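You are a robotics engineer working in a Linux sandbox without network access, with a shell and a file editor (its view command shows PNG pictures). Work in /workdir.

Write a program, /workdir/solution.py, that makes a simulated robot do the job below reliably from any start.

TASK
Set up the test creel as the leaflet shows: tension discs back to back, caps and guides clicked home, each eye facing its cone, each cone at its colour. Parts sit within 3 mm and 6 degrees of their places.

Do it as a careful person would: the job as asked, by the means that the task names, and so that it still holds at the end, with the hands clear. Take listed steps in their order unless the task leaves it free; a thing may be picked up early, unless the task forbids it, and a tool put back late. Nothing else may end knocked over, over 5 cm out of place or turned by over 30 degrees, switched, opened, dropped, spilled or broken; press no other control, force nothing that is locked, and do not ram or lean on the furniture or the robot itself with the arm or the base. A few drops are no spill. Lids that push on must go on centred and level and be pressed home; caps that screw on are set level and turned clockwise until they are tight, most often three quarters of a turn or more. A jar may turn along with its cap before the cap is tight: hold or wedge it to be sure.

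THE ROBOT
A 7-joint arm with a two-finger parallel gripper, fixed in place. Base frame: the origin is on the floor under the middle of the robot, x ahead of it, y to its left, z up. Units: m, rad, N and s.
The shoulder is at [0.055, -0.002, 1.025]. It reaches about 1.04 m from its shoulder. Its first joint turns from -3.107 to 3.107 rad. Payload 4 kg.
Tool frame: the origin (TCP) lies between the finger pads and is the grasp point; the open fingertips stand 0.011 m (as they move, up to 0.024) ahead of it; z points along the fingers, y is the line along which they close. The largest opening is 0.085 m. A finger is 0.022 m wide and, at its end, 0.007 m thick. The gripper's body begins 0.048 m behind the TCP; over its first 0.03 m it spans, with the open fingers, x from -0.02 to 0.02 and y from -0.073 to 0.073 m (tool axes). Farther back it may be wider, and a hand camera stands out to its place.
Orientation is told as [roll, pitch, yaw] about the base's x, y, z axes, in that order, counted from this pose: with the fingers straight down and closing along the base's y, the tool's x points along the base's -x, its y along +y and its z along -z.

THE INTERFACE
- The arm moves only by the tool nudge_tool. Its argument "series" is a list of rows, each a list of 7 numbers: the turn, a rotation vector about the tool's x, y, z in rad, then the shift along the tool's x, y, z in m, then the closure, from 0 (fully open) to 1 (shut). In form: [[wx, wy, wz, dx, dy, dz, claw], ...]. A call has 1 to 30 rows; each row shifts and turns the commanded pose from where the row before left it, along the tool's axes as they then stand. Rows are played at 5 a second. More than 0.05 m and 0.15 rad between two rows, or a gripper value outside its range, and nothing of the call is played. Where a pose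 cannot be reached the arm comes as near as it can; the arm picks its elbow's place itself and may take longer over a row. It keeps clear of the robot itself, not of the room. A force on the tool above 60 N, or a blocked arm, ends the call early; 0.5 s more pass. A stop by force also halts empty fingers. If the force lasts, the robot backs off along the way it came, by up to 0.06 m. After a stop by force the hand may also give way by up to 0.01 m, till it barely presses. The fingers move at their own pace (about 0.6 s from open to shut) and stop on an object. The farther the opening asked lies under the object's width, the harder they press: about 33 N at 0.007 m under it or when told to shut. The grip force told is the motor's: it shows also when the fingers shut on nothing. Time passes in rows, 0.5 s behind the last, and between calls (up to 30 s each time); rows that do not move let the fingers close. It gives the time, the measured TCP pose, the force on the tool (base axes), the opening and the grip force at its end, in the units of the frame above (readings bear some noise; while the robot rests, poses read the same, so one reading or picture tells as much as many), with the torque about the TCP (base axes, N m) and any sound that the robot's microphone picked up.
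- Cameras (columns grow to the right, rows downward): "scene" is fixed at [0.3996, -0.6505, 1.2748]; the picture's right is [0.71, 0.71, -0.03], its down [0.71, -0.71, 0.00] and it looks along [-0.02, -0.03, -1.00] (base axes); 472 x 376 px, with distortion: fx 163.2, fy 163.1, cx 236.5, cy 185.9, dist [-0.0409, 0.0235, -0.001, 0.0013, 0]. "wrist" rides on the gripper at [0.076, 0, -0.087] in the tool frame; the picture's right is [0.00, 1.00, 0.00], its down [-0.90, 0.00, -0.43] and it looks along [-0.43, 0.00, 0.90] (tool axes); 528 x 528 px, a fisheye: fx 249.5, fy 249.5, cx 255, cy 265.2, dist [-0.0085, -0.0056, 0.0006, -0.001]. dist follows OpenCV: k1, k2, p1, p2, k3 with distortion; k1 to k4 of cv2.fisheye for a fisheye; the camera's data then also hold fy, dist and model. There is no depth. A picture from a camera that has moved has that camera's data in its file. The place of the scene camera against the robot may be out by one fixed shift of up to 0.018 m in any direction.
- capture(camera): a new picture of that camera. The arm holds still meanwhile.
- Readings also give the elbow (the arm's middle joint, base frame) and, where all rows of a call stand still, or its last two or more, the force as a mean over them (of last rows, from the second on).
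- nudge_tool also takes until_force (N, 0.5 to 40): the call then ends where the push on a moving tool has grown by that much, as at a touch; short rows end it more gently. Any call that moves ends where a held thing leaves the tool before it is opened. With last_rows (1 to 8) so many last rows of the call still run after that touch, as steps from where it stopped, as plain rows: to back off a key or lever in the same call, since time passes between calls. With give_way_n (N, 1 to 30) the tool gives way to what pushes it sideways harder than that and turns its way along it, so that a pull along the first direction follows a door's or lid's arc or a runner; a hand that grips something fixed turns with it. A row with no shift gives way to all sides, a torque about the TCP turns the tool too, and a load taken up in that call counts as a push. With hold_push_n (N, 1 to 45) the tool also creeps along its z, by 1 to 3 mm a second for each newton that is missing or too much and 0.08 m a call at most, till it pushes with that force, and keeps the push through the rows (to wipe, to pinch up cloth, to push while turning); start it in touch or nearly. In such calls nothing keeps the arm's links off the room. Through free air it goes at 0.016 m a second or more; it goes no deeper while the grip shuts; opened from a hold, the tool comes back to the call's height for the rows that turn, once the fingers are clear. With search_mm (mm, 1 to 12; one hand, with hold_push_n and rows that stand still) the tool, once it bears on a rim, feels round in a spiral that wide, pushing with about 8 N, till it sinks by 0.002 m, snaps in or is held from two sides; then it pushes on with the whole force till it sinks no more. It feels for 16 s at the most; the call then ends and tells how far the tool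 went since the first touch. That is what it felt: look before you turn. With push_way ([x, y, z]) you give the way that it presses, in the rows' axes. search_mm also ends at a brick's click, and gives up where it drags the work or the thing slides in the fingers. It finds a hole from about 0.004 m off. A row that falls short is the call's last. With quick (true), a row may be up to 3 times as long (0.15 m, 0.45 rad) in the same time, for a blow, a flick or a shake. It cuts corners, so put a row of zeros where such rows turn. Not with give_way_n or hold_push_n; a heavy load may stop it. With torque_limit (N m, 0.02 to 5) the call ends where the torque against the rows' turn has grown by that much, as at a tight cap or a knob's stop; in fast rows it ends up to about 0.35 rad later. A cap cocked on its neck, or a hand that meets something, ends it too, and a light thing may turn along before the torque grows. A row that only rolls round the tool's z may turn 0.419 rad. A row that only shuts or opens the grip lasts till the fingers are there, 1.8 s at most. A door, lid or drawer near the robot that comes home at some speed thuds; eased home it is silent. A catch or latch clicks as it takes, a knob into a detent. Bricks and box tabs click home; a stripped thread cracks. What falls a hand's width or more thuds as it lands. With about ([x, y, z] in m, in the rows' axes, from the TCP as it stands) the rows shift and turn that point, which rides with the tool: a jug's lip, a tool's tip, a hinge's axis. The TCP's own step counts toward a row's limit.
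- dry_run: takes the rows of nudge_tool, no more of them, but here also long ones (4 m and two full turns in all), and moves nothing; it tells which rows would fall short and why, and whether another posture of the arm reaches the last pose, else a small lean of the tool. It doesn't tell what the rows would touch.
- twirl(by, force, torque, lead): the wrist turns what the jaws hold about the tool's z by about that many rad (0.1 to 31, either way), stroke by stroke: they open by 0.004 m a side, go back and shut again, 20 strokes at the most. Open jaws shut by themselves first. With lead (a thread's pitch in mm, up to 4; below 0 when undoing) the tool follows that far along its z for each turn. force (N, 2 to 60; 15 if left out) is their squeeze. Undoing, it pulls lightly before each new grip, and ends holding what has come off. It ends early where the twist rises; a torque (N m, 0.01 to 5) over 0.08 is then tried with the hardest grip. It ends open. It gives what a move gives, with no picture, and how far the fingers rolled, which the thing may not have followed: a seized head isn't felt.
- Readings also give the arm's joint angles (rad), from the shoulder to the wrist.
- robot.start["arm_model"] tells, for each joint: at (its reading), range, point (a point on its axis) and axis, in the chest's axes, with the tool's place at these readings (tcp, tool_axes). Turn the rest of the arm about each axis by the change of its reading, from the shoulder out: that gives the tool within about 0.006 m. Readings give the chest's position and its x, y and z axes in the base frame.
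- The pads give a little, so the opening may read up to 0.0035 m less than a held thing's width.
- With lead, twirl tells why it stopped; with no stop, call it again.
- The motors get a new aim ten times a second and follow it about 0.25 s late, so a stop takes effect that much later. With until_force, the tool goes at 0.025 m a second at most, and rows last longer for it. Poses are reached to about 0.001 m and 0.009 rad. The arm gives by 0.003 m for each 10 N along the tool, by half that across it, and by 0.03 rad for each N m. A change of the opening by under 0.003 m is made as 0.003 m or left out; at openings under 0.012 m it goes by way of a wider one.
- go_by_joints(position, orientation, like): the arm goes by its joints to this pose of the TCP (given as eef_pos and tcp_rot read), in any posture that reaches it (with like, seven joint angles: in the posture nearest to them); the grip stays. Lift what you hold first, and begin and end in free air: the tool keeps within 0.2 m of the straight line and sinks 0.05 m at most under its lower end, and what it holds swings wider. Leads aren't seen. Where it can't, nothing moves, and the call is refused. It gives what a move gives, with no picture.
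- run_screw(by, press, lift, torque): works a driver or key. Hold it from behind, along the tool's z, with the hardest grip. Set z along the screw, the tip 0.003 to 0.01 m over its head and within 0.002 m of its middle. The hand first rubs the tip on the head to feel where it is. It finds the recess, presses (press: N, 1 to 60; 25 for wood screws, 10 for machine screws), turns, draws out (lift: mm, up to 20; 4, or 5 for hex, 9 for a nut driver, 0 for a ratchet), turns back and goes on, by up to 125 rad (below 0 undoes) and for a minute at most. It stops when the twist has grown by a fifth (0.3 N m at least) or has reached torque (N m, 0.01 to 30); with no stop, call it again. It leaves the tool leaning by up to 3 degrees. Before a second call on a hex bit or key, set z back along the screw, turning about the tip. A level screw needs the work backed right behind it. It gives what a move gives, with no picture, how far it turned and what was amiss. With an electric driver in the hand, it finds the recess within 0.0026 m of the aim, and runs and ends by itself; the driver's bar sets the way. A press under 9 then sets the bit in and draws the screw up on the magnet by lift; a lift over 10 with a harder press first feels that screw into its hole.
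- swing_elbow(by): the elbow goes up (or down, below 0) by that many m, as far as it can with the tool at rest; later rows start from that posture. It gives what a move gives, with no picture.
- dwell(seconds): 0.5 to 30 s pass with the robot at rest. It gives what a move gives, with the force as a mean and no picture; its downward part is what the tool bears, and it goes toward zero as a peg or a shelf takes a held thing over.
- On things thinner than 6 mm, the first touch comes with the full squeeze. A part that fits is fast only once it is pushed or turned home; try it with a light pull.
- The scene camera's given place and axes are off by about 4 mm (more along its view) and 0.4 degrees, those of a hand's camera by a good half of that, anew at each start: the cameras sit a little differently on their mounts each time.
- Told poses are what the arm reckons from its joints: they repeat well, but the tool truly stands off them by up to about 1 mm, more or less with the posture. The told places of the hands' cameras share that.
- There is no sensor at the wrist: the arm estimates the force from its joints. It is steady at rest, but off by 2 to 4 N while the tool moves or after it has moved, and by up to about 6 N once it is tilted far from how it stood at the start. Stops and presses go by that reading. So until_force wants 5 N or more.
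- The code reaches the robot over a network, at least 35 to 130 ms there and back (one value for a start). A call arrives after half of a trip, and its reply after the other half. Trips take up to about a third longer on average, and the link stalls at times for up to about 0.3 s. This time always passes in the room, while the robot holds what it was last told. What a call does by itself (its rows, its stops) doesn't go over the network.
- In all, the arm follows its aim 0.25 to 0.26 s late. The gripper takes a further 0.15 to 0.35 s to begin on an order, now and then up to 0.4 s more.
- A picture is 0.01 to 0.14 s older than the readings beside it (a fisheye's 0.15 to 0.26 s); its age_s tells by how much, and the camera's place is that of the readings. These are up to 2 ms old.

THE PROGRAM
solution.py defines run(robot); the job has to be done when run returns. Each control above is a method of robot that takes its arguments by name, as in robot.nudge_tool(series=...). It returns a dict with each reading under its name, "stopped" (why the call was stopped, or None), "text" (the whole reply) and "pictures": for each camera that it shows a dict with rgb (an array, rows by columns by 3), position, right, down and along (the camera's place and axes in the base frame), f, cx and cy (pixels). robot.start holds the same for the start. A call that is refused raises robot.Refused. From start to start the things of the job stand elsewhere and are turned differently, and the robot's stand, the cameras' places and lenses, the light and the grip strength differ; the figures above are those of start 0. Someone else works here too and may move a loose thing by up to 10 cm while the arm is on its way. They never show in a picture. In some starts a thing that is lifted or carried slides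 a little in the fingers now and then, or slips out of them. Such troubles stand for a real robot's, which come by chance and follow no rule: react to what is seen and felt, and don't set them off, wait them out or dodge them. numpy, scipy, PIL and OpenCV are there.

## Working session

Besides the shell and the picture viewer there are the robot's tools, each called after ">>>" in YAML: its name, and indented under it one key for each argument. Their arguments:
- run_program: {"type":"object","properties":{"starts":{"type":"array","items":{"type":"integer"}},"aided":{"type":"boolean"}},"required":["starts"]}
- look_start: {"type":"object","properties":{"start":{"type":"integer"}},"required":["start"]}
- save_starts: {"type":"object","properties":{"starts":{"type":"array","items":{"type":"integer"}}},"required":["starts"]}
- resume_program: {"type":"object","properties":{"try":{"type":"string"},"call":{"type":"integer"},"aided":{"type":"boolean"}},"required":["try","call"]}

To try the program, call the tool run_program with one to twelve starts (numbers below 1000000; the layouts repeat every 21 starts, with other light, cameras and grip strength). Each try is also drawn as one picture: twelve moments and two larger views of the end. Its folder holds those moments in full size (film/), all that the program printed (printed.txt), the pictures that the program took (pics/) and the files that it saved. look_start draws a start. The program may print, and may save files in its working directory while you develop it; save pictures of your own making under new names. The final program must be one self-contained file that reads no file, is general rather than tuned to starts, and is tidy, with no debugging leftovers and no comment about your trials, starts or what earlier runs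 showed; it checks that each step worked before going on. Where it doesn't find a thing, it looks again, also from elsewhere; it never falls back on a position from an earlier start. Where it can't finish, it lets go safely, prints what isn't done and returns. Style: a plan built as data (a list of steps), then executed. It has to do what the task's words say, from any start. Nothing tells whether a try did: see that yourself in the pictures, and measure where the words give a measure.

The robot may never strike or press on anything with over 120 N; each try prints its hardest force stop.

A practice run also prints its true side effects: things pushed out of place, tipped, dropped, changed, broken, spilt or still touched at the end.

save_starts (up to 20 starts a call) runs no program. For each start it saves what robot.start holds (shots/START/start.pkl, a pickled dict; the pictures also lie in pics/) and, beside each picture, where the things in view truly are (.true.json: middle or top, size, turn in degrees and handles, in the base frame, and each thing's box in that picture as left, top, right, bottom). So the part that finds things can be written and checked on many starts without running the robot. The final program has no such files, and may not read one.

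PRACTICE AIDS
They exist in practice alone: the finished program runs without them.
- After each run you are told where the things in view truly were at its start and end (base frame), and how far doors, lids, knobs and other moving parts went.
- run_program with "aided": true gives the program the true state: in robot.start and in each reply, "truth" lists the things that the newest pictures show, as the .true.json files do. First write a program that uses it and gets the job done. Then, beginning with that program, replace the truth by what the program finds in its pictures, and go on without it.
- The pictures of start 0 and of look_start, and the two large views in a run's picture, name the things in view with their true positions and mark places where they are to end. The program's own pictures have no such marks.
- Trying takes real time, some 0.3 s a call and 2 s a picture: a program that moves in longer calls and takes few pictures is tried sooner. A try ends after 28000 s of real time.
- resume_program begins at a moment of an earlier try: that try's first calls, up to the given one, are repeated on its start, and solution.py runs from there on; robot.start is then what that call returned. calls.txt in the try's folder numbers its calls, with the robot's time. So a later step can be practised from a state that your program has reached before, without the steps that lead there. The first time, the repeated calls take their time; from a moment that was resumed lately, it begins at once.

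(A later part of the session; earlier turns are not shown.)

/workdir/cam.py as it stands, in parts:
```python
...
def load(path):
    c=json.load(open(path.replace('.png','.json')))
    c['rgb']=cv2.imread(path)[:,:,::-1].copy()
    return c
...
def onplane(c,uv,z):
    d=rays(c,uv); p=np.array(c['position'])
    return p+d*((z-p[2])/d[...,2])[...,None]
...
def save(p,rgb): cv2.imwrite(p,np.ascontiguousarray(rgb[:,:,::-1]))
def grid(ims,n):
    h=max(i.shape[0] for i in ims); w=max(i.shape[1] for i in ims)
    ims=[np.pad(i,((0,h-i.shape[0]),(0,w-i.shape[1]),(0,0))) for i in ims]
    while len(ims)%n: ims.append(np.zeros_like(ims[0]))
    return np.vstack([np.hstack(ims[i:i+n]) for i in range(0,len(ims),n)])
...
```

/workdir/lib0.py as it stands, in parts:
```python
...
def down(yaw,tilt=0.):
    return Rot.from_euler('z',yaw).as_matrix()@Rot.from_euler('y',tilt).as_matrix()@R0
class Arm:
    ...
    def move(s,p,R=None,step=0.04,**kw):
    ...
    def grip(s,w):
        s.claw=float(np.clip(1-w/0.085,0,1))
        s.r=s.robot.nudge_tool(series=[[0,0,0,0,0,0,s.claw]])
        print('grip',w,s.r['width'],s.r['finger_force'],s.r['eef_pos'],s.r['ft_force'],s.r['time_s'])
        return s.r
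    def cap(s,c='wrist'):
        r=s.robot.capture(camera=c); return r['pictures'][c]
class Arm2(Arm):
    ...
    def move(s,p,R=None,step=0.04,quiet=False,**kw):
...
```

View /workdir/v/a.png

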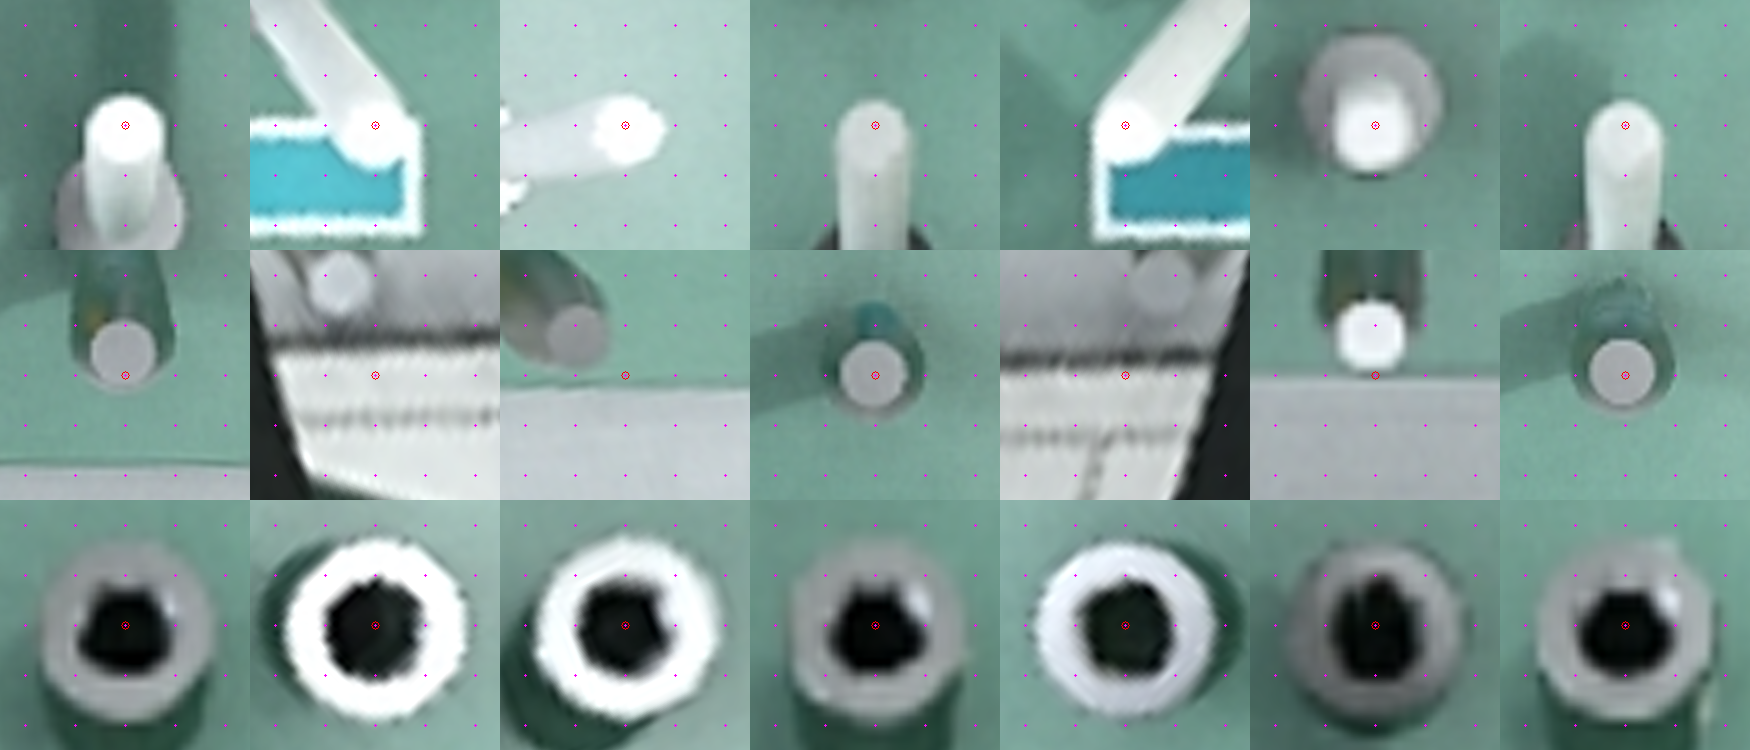

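```bash
cd /workdir; python3 -c "
from cam import *
c=load('runs/004_start0/pics/029_wrist.png')
for uv in [((1041-898)/1.7-3,(1050-680)/1.7),((1216-898)/1.7,(958-680)/1.7),((1008-898)/1.7-2,(1162-680)/1.7)]: print(onplane(c,np.array(uv),.756))
"; cat lib0.py > solution.py; cat >> solution.py <<'E'
def tip(w): return 0.0243-(0.05715-np.sqrt(0.05715**2-(w/2-0.0056)**2))
def run(robot):
    a=Arm2(robot)
    y=3*np.pi/4
    a.r=robot.go_by_joints(position=[0.40,-0.40,0.95],orientation=[0,0,y],like=[-0.85,0.6,0,1.2,0,1.3,0])
    a.cp,a.cR=np.array([.4,-.4,0.95]),down(y)
    Rb=Rot.from_euler('z',np.pi/4).as_matrix(); pb=np.array([.47806,-.47716,.754])+Rb@[0,-.0002,0]
    head=lambda p:np.arctan2(p[1],p[0]-.06)+np.pi
    Z=np.array([0,0,1.])
    jobs=[('d',(.649,-.127),.034,.0015,0,.1,.012,.058,.009),('d',(.6,-.23),.034,.0015,0,.1,.012,.058,.018),
      ('w',(.44,-.236),.022,.008,0,.1,.012,.058,.020),('c',(.143,-.496),.018,.003,0,.1,.012,.058,.046),
      ('d',(.579,-.137),.034,.0015,.2,0,.012,.058,.009),('d',(.75,-.273),.034,.0015,.2,0,.012,.058,.018),
      ('w',(.485,-.19),.022,.008,0,0,.012,.058,.020),('c',(.109,-.665),.018,.003,0,0,.012,.058,.046),
      ('g',(.252,-.463),.022,.022,0,.1,.07,.014,.002),('g',(.223,-.516),.022,.022,0,0,.07,.014,.002),
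      ('k',(.287,-.615),.034,.07,.2,.1,-.062,.065,0),('k',(.333,-.769),.021,.0925,.45,0,-.062,.065,0)]
    for kind,xy,w,h,t,bx,by,top,seat in jobs:
        print('==',kind,xy)
        base=np.array([*xy,.75 if kind=='g' else .74])
        R=down(np.radians(-118+270) if kind=='g' else head(xy),t)
        p=base+Z*(h+.011*np.sin(t))-R[:,2]*tip(w)
        hi=.90 if kind!='k' else .94
        a.claw=1-(w+.014)/.085
        a.move([p[0],p[1],hi],R,quiet=True); a.move(p+Z*(.03 if kind in'dwc' else .05),quiet=True); a.move(a.cp,quiet=True); a.cap()
        a.move(p,step=.01,until_force=8); a.grip(w-.008); a.cap()
        off=R.T@(base-a.p)
        a.move([p[0],p[1],hi],step=.02,quiet=True); a.cap()
        R=down(y,t); q=pb+Rb@[bx,by,0]-R@off
        a.move([q[0],q[1],hi],R,step=.03,quiet=True); a.move(q+Z*(top+.006),step=.02,quiet=True); a.move(a.cp); a.cap()
        a.move(q+Z*(seat-.004),step=.004,until_force=8); print('  at',np.round((a.p-q)*1e3,1))
        if kind in 'cg':
            for f in (15,30,40):
                a.move(q+Z*(seat-.02),step=.002,until_force=f); print('  at',np.round((a.p-q)*1e3,1))
                if 'click' in a.r['text']: print(a.r['text']); break
        a.cap()
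        a.grip(w+.01); a.move(a.cp+Z*.06,step=.02,quiet=True); a.cap(); a.move([q[0],q[1],hi],quiet=True)
E
```

```text
[ 0.09689256 -0.58443749  0.756     ]
[ 0.14172358 -0.49589354  0.756     ]
[ 0.10735236 -0.66084123  0.756     ]
```

>>> run_program:
  starts: [0]

```text
start 0: the program ran to its end; ended at 302 s after 241 calls; force stops 0; side effects: none; picture: runs/007_start0/film.png
truly, at the start (base frame, m): tension disc middle [0.649, -0.127, 0.744], turned -124.0 degrees; tension disc middle [0.75, -0.273, 0.744], turned -154.0 degrees; tension weight middle [0.44, -0.236, 0.748], turned -168.0 degrees; pink sample cone middle [0.287, -0.615, 0.792], turned -34.0 degrees; tension disc middle [0.579, -0.137, 0.744], turned -124.0 degrees; tension disc middle [0.6, -0.23, 0.744], turned 33.0 degrees; tension weight middle [0.648, -0.058, 0.748], turned -58.0 degrees; teal sample cone middle [0.333, -0.769, 0.792], turned 169.0 degrees; tension disc middle [0.528, -0.279, 0.744], turned -165.0 degrees; tension disc middle [0.391, -0.309, 0.744], turned -19.0 degrees; tension weight middle [0.485, -0.19, 0.748], turned -97.0 degrees; yellow sample cone middle [0.394, -0.697, 0.792], turned 135.0 degrees; post cap middle [0.143, -0.496, 0.748], turned -50.0 degrees; eye guide middle [0.252, -0.463, 0.774], turned -118.0 degrees; post cap middle [0.109, -0.665, 0.748], turned -179.0 degrees; eye guide middle [0.223, -0.516, 0.774], turned -118.0 degrees
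truly, at the end (base frame, m): tension disc middle [0.469, -0.469, 0.776], turned -178.0 degrees; tension weight middle [0.54, -0.398, 0.781], turned 178.0 degrees; pink sample cone middle [0.593, -0.45, 0.806], turned -6.0 degrees; tension disc middle [0.469, -0.469, 0.767], turned -154.0 degrees; tension disc middle [0.54, -0.398, 0.776], turned 11.0 degrees; tension weight middle [0.648, -0.058, 0.748], turned -58.0 degrees; teal sample cone middle [0.6, -0.545, 0.759], turned 150.0 degrees; tension disc middle [0.391, -0.309, 0.744], turned -19.0 degrees; tension weight middle [0.469, -0.469, 0.781], turned -117.0 degrees; yellow sample cone middle [0.449, -0.635, 0.772], turned 138.0 degrees; eye guide middle [0.499, -0.357, 0.78], turned -135.0 degrees; post cap middle [0.469, -0.469, 0.812], turned -150.0 degrees; eye guide middle [0.454, -0.43, 0.762], turned -166.0 degrees; post cap middle [0.097, -0.587, 0.748], turned 95.0 degrees; eye guide middle [0.196, -0.567, 0.774], turned -118.0 degrees; leaflet middle [0.664, -0.64, 0.873], turned -134.0 degrees
sked; the commanded pose now lies on the row's line, as far along as the tool got F [0.1, -0.1, -0.5] w 0.0219 t 247.4 {'stopped in row 11': "the force on the tool changed by as much as was asked; the commanded pose now lies on the row's line, as far along as the tool got"}
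  at [ 1.9  1.  13.5]
mv [ 0.4308 -0.4271  0.7807] e [ 8.2 -5.  23.3] r [ 1. 28. -2.] None F [2.6, -1.4, 31.7] w 0.0219 t 251.1 
  at [ 8.2 -5.   5.3]
grip 0.032 0.0325 0.0 [0.4393, -0.4321, 0.8037] [-0.5, -0.6, 0.6] 253.0
== k (0.287, -0.615)
mv [ 0.2854 -0.6107  0.8849] e [ 0.9  1.1 -2.4] r [-1. -1.  4.] None F [-0.2, -0.2, -0.7] w 0.0485 t 259.8 {'mean force': [-0.16, -0.18, -0.76]}
mv [ 0.2854 -0.6107  0.8349] e [ 1.   1.4 -2.4] r [-1. -1.  4.] None F [0.2, 0.6, 1.7] w 0.0485 t 262.5 
grip 0.026000000000000002 0.0337 31.8 [0.2863, -0.6093, 0.8326] [0.0, 0.8, 1.6] 264.4
mv [ 0.5897 -0.4455  0.9176] e [ 1.6  0.9 -0.2] r [4. 3. 0.] None F [0.3, -1.0, -0.4] w 0.0337 t 272.0 {'mean force': [0.33, -0.99, -0.27]}
mv [ 0.5897 -0.4455  0.8426] e [-0.6 -0.3  3.8] r [-2.  1.  2.] stopped in row 19: the force on the tool changed by as much as was asked; the commanded pose now lies on the row's line, as far along as the tool got F [-1.4, -2.2, 1.3] w 0.0337 t 276.6 {'stopped in row 19': "the force on the tool changed by as much as was asked; the commanded pose now lies on the row's line, as far along as the tool got"}
  at [-0.6 -0.3 -0.2]
grip 0.044000000000000004 0.0435 0.0 [0.5911, -0.4451, 0.8466] [-0.5, 0.3, 0.0] 277.9
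== k (0.333, -0.769)
mv [ 0.3295 -0.7591  0.909 ] e [ 2.6  1.2 -1.5] r [ 3. -5.  3.] None F [-0.7, -0.5, 0.2] w 0.0348 t 284.6 {'mean force': [-0.58, -0.47, 0.3]}
mv [ 0.3295 -0.7591  0.859 ] e [ 2.8  0.8 -1.8] r [ 4. -7.  3.] None F [-0.3, 1.7, 0.5] w 0.0348 t 287.2 
grip 0.013000000000000001 0.0207 32.1 [0.3323, -0.7588, 0.8588] [0.5, 1.4, 2.0] 289.5
mv [ 0.517  -0.5122  0.9438] e [ 2.4  0.5 -0.5] r [ 3. -5.  0.] None F [0.0, 0.8, -2.1] w 0.0207 t 295.7 {'mean force': [0.0, 0.85, -2.01]}
mv [ 0.517  -0.5122  0.8688] e [ 2.6  0.2 64.6] r [ 3.  2. -2.] stopped in row 6: the force on the tool changed by as much as was asked; the commanded pose now lies on the row's line, as far along as the tool got F [0.1, 0.5, 0.4] w 0.0207 t 297.5 {'stopped in row 6': "the force on the tool changed by as much as was asked; the commanded pose now lies on the row's line, as far along as the tool got"}
  at [ 2.6  0.2 60.6]
grip 0.031 0.0308 0.0 [0.5196, -0.512, 0.9334] [-0.1, 0.7, 0.2] 298.7
```

```bash
cd /workdir; sed -e "s/'stopped in row[^}]*got\"//; s/stopped in row[^[]*got F/STOP F/; s/{'mean.*//; s/mv \[[^]]*\]//" runs/007_start0/printed.txt | grep -v -e chest -e elbow -e '^joint' -e '^time' -e '^eef' -e '^tcp' -e '^ft_' -e '^wrist' -e '^width' -e '^finger' -e '^stopped' | cut -c1-120 | head -125
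```

```text
== d (0.649, -0.127)
 e [ 0.1  0.1 -0.5] r [-2. -2.  0.] None F [0.0, -0.4, -0.3] w 0.0479 t 12.5 
 e [-0.8  0.1 -0.4] r [-2. -4.  0.] None F [0.7, 0.9, 0.7] w 0.0479 t 14.3 
grip 0.026000000000000002 0.034 31.8 [0.6488, -0.1275, 0.7647] [-0.1, 0.9, 0.3] 16.1
 e [-0.8 -0.1  0.3] r [ 2.  2. -2.] None F [1.2, -0.1, -0.1] w 0.034 t 22.8 
 e [ 0.2 -0.5  3.5] r [ 2.  5. -2.] None F [0.2, 0.4, 4.7] w 0.034 t 26.4 
  at [ 0.2 -0.5  8.5]
grip 0.044000000000000004 0.044 0.0 [0.54, -0.3987, 0.7871] [0.5, 0.3, 0.2] 28.1
== d (0.6, -0.23)
 e [-0.3  0.5  0.3] r [ 0.  0. -3.] None F [0.4, -0.2, 0.4] w 0.0479 t 34.2 
 e [ 0.1  0.  -0.2] r [-2. -2. -3.] None F [-0.6, -1.2, 1.8] w 0.0479 t 36.0 
grip 0.026000000000000002 0.0332 32.1 [0.6001, -0.2301, 0.7648] [-0.8, -1.2, 1.7] 37.7
 e [-0.1  0.  -0.2] r [ 2. -2.  1.] None F [0.5, 0.1, 0.5] w 0.0332 t 43.5 
 e [ 0.3 -0.5  3.4] r [ 0. -2.  2.] None F [-0.2, 2.2, 5.6] w 0.0332 t 46.8 
  at [ 0.3 -0.5 17.4]
grip 0.044000000000000004 0.0444 0.0 [0.5407, -0.3987, 0.7962] [1.2, 0.5, 0.5] 48.5
== w (0.44, -0.236)
 e [-0.4 -0.1  0.2] r [ 2. -2. -2.] None F [0.6, -0.4, -0.1] w 0.0364 t 54.2 
 e [-0.1  0.3  0.2] r [ 2. -2. -2.] None F [0.5, -0.8, 0.5] w 0.0364 t 56.0 
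grip 0.013999999999999999 0.0216 32.8 [0.4397, -0.236, 0.7725] [0.5, -1.0, 0.6] 57.8
 e [-0.4  0.   0.5] r [2. 0. 2.] None F [1.0, 0.3, -1.9] w 0.0216 t 64.2 
 e [-0.3 -0.1  2.6] r [3. 2. 2.] None F [-0.9, 1.0, 4.4] w 0.0216 t 67.4 
  at [-0.3 -0.1 18.6]
grip 0.032 0.0316 0.2 [0.5396, -0.3979, 0.8051] [0.1, 0.3, 1.0] 69.1
== c (0.143, -0.496)
 e [ 0.  -0.2  0.2] r [3. 0. 1.] None F [1.3, 0.0, -0.9] w 0.0316 t 76.0 
 e [0.1 0.1 0.2] r [ 5. -2.  1.] None F [0.9, 0.1, 0.3] w 0.0316 t 77.9 
grip 0.009999999999999998 0.0177 25.0 [0.1431, -0.4961, 0.7675] [0.5, 0.0, 0.2] 79.0
 e [-0.4 -0.2  0.7] r [ 2. -0. -2.] None F [-0.4, 0.8, -1.1] w 0.0177 t 88.0 
 e [-1.   0.2  8.3] r [ 2. -0. -2.] STOP F [-0.2, 0.7, 1.7] w 0.0177 t 89.8 {}
  at [-1.   0.2 50.3]
 e [-0.8 -0.2 24. ] r [0. 0. 0.] STOP F [-0.2, 0.8, 0.4] w 0.0177 t 91.6 {}
  at [-0.8 -0.2 50. ]
 e [ 0.6 -1.9 16.5] r [-2.  9. -0.] None F [-5.9, 3.9, 22.4] w 0.0177 t 94.8 {'heard': 'snap'}
  at [ 0.6 -1.9 42.5]
 e [ 0.6 -2.  16.2] r [-2. 11. -0.] None F [-5.5, 3.4, 21.8] w 0.0177 t 95.5 
  at [ 0.6 -2.  42.2]
grip 0.027999999999999997 0.0284 0.0 [0.5412, -0.4, 0.8236] [0.4, 0.7, 0.3] 97.0
== d (0.579, -0.137)
 e [-0.3  0.  -0.2] r [-0.  1.  1.] None F [-0.1, 0.4, 0.0] w 0.0485 t 102.9 
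 e [-0.4  0.3 -1.2] r [-0.  1.  1.] None F [0.2, 1.5, 1.0] w 0.0485 t 104.8 
grip 0.026000000000000002 0.034 32.5 [0.5743, -0.1355, 0.7654] [0.3, 1.6, 1.1] 106.6
 e [ 0.2 -0.1  0. ] r [-6. -1.  3.] None F [-0.1, 0.6, 1.5] w 0.034 t 113.8 
 e [-0.5 -0.2  3.5] r [-6.  1.  3.] None F [-1.3, 2.0, 6.9] w 0.034 t 117.5 
  at [-0.5 -0.2  8.5]
grip 0.044000000000000004 0.0435 0.1 [0.4659, -0.4654, 0.7879] [0.7, -0.1, 0.7] 119.2
== d (0.75, -0.273)
 e [-0.4 -0.4 -2.4] r [-0.  1.  1.] None F [0.3, 0.1, 0.8] w 0.0476 t 126.8 
 e [-0.7  0.2 -2.1] r [-0.  1.  1.] None F [0.4, 0.0, 1.1] w 0.0476 t 129.3 
grip 0.026000000000000002 0.034 32.7 [0.7453, -0.2713, 0.7651] [0.8, 0.5, 3.5] 131.1
 e [-0.4 -0.2 -1.6] r [-3.  1.  4.] None F [0.2, -0.3, -0.1] w 0.034 t 139.9 
 e [-0.2 -0.1  3.3] r [-4.  1.  4.] STOP F [0.0, -0.7, 1.9] w 0.034 t 143.4 {}
  at [-0.2 -0.1 17.3]
grip 0.044000000000000004 0.044 0.1 [0.4659, -0.4654, 0.7964] [0.2, -0.7, 1.1] 144.7
== w (0.485, -0.19)
 e [-1.7  0.5 -0.1] r [ 2. -2.  0.] None F [0.8, 0.2, 0.9] w 0.036 t 151.2 
 e [-1.9  0.4  0.3] r [ 2. -2.  0.] None F [0.8, 0.9, 1.7] w 0.0355 t 153.0 
grip 0.013999999999999999 0.0207 32.2 [0.483, -0.1896, 0.7721] [0.8, 0.8, 1.6] 154.8
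 e [-0.5  0.   0.2] r [ 2. -4. -5.] None F [0.2, -0.6, -0.6] w 0.0207 t 161.5 
 e [-0.4 -0.1  2.7] r [ 2. -4. -5.] None F [-0.1, 1.6, 3.8] w 0.0207 t 164.7 
  at [-0.4 -0.1 18.7]
grip 0.032 0.032 0.1 [0.4676, -0.4678, 0.8048] [0.7, 0.6, 0.2] 166.2
== c (0.109, -0.665)
 e [ 0.4 -0.9 -0.4] r [-2. -2. -5.] None F [0.2, -0.1, 0.0] w 0.032 t 173.1 
 e [ 0.2 -0.4 -0.6] r [-2. -2. -5.] None F [0.6, -0.6, 1.0] w 0.032 t 175.0 
grip 0.009999999999999998 0.018 22.8 [0.1094, -0.6655, 0.767] [0.6, -0.5, 0.6] 176.1
 e [-0.6  0.4 -0.6] r [-0. -2. -4.] None F [-0.3, 0.3, 0.4] w 0.018 t 184.3 
 e [-0.7 -0.2  8.3] r [-0. -2. -4.] STOP F [0.2, 0.2, 1.1] w 0.018 t 186.1 {}
  at [-0.7 -0.2 50.3]
 e [-0.5 -0.6 23.8] r [0. 0. 0.] STOP F [0.4, 0.0, -0.4] w 0.018 t 188.1 {}
  at [-0.5 -0.6 49.8]
 e [ 0.7 -2.2 11.9] r [-3. 12.  2.] None F [-1.4, 0.2, 16.5] w 0.0172 t 191.1 
  at [ 0.7 -2.2 37.9]
 e [ 0.8 -2.  11.9] r [-3. 12.  2.] None F [-1.4, 0.5, 16.6] w 0.0172 t 191.9 
  at [ 0.8 -2.  37.9]
grip 0.027999999999999997 0.0284 0.0 [0.4717, -0.4713, 0.8185] [0.4, 0.1, 0.5] 193.6
== g (0.252, -0.463)
 e [ 0.2  1.4 -0.2] r [2. 3. 5.] None F [-0.4, 0.5, 0.0] w 0.0364 t 200.0 
 e [ 0.2  1.1 -0.3] r [2. 2. 5.] None F [0.3, -0.9, 0.2] w 0.0364 t 202.6 
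grip 0.013999999999999999 0.0219 32.4 [0.2523, -0.462, 0.797] [0.6, -0.4, 2.1] 204.5
 e [0.7 1.2 0.7] r [-3.  0. -2.] None F [-0.6, 0.2, 0.7] w 0.0219 t 211.3 
 e [ 0.1  0.5 15.2] r [-3. -0.  0.] STOP F [0.5, 1.1, 2.1] w 0.0219 t 212.9 {}
  at [ 0.1  0.5 13.2]
 e [ 0.3  0.6 31.4] r [ 0.  0. -2.] STOP F [1.0, 1.0, 0.8] w 0.0219 t 214.7 {}
  at [ 0.3  0.6 13.4]
 e [-1.1 -1.1 18.6] r [-1. 11.  5.] STOP F [-2.6, -1.5, 2.6] w 0.0219 t 218.4 {'heard': 'snap', }
  at [-1.1 -1.1  0.6]
 e [-1.  -1.2 18.5] r [ 3. -7.  5.] None F [-14.2, 3.3, 33.6] w 0.0219 t 220.9 
  at [-1.  -1.2  0.5]
grip 0.032 0.032 0.1 [0.4989, -0.3574, 0.8014] [-0.2, -0.4, 1.3] 222.8
== g (0.223, -0.516)
 e [ 2.6  1.3 -1.4] r [ 7. -7. -3.] None F [0.9, -1.3, -1.4] w 0.036 t 230.6 
 e [ 1.9  1.3 -1.6] r [ 7. -8. -3.] None F [-0.4, 0.2, 1.0] w 0.0355 t 233.2 
grip 0.013999999999999999 0.0219 32.3 [0.2248, -0.5147, 0.7947] [-0.4, 0.2, 0.9] 235.0
 e [ 1.9  1.4 -1. ] r [ 4. -9. -6.] None F [1.1, -0.4, 0.3] w 0.0219 t 241.5 
 e [ 1.7  1.5 15.7] r [ 4. -9. -6.] STOP F [1.1, 0.1, -0.2] w 0.0219 t 242.9 {}
  at [ 1.7  1.5 13.7]
 e [ 1.8  1.3 31.7] r [0. 0. 0.] STOP F [0.4, 0.0, 0.0] w 0.0219 t 244.7 {}
  at [ 1.8  1.3 13.7]
 e [ 1.9  1.  31.5] r [0. 0. 2.] STOP F [0.1, -0.1, -0.5] w 0.0219 t 247.4 {}
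  at [ 1.9  1.  13.5]
 e [ 8.2 -5.  23.3] r [ 1. 28. -2.] None F [2.6, -1.4, 31.7] w 0.0219 t 251.1 
  at [ 8.2 -5.   5.3]
grip 0.032 0.0325 0.0 [0.4393, -0.4321, 0.8037] [-0.5, -0.6, 0.6] 253.0
== k (0.287, -0.615)
 e [ 0.9  1.1 -2.4] r [-1. -1.  4.] None F [-0.2, -0.2, -0.7] w 0.0485 t 259.8 
 e [ 1.   1.4 -2.4] r [-1. -1.  4.] None F [0.2, 0.6, 1.7] w 0.0485 t 262.5 
grip 0.026000000000000002 0.0337 31.8 [0.2863, -0.6093, 0.8326] [0.0, 0.8, 1.6] 264.4
 e [ 1.6  0.9 -0.2] r [4. 3. 0.] None F [0.3, -1.0, -0.4] w 0.0337 t 272.0 
 e [-0.6 -0.3  3.8] r [-2.  1.  2.] STOP F [-1.4, -2.2, 1.3] w 0.0337 t 276.6 {}
  at [-0.6 -0.3 -0.2]
grip 0.044000000000000004 0.0435 0.0 [0.5911, -0.4451, 0.8466] [-0.5, 0.3, 0.0] 277.9
== k (0.333, -0.769)
 e [ 2.6  1.2 -1.5] r [ 3. -5.  3.] None F [-0.7, -0.5, 0.2] w 0.0348 t 284.6 
 e [ 2.8  0.8 -1.8] r [ 4. -7.  3.] None F [-0.3, 1.7, 0.5] w 0.0348 t 287.2 
grip 0.013000000000000001 0.0207 32.1 [0.3323, -0.7588, 0.8588] [0.5, 1.4, 2.0] 289.5
 e [ 2.4  0.5 -0.5] r [ 3. -5.  0.] None F [0.0, 0.8, -2.1] w 0.0207 t 295.7 
 e [ 2.6  0.2 64.6] r [ 3.  2. -2.] STOP F [0.1, 0.5, 0.4] w 0.0207 t 297.5 {}
  at [ 2.6  0.2 60.6]
grip 0.031 0.0308 0.0 [0.5196, -0.512, 0.9334] [-0.1, 0.7, 0.2] 298.7
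```

```bash
cd /workdir; python3 -c "
from cam import *
import glob
fs=sorted(glob.glob('runs/007_start0/pics/*_wrist.png'))[1:]
print(len(fs))
ims=[]
for j in (0,1,2,3,8,11):
  for k in (0,2,3,5):
    ims.append(cv2.resize(load(fs[j*6+k])['rgb'][170:350,145:365],None,fx=1.7,fy=1.7,interpolation=cv2.INTER_CUBIC))
save('v/a.png',grid(ims,4))
"
```

```text
72
```

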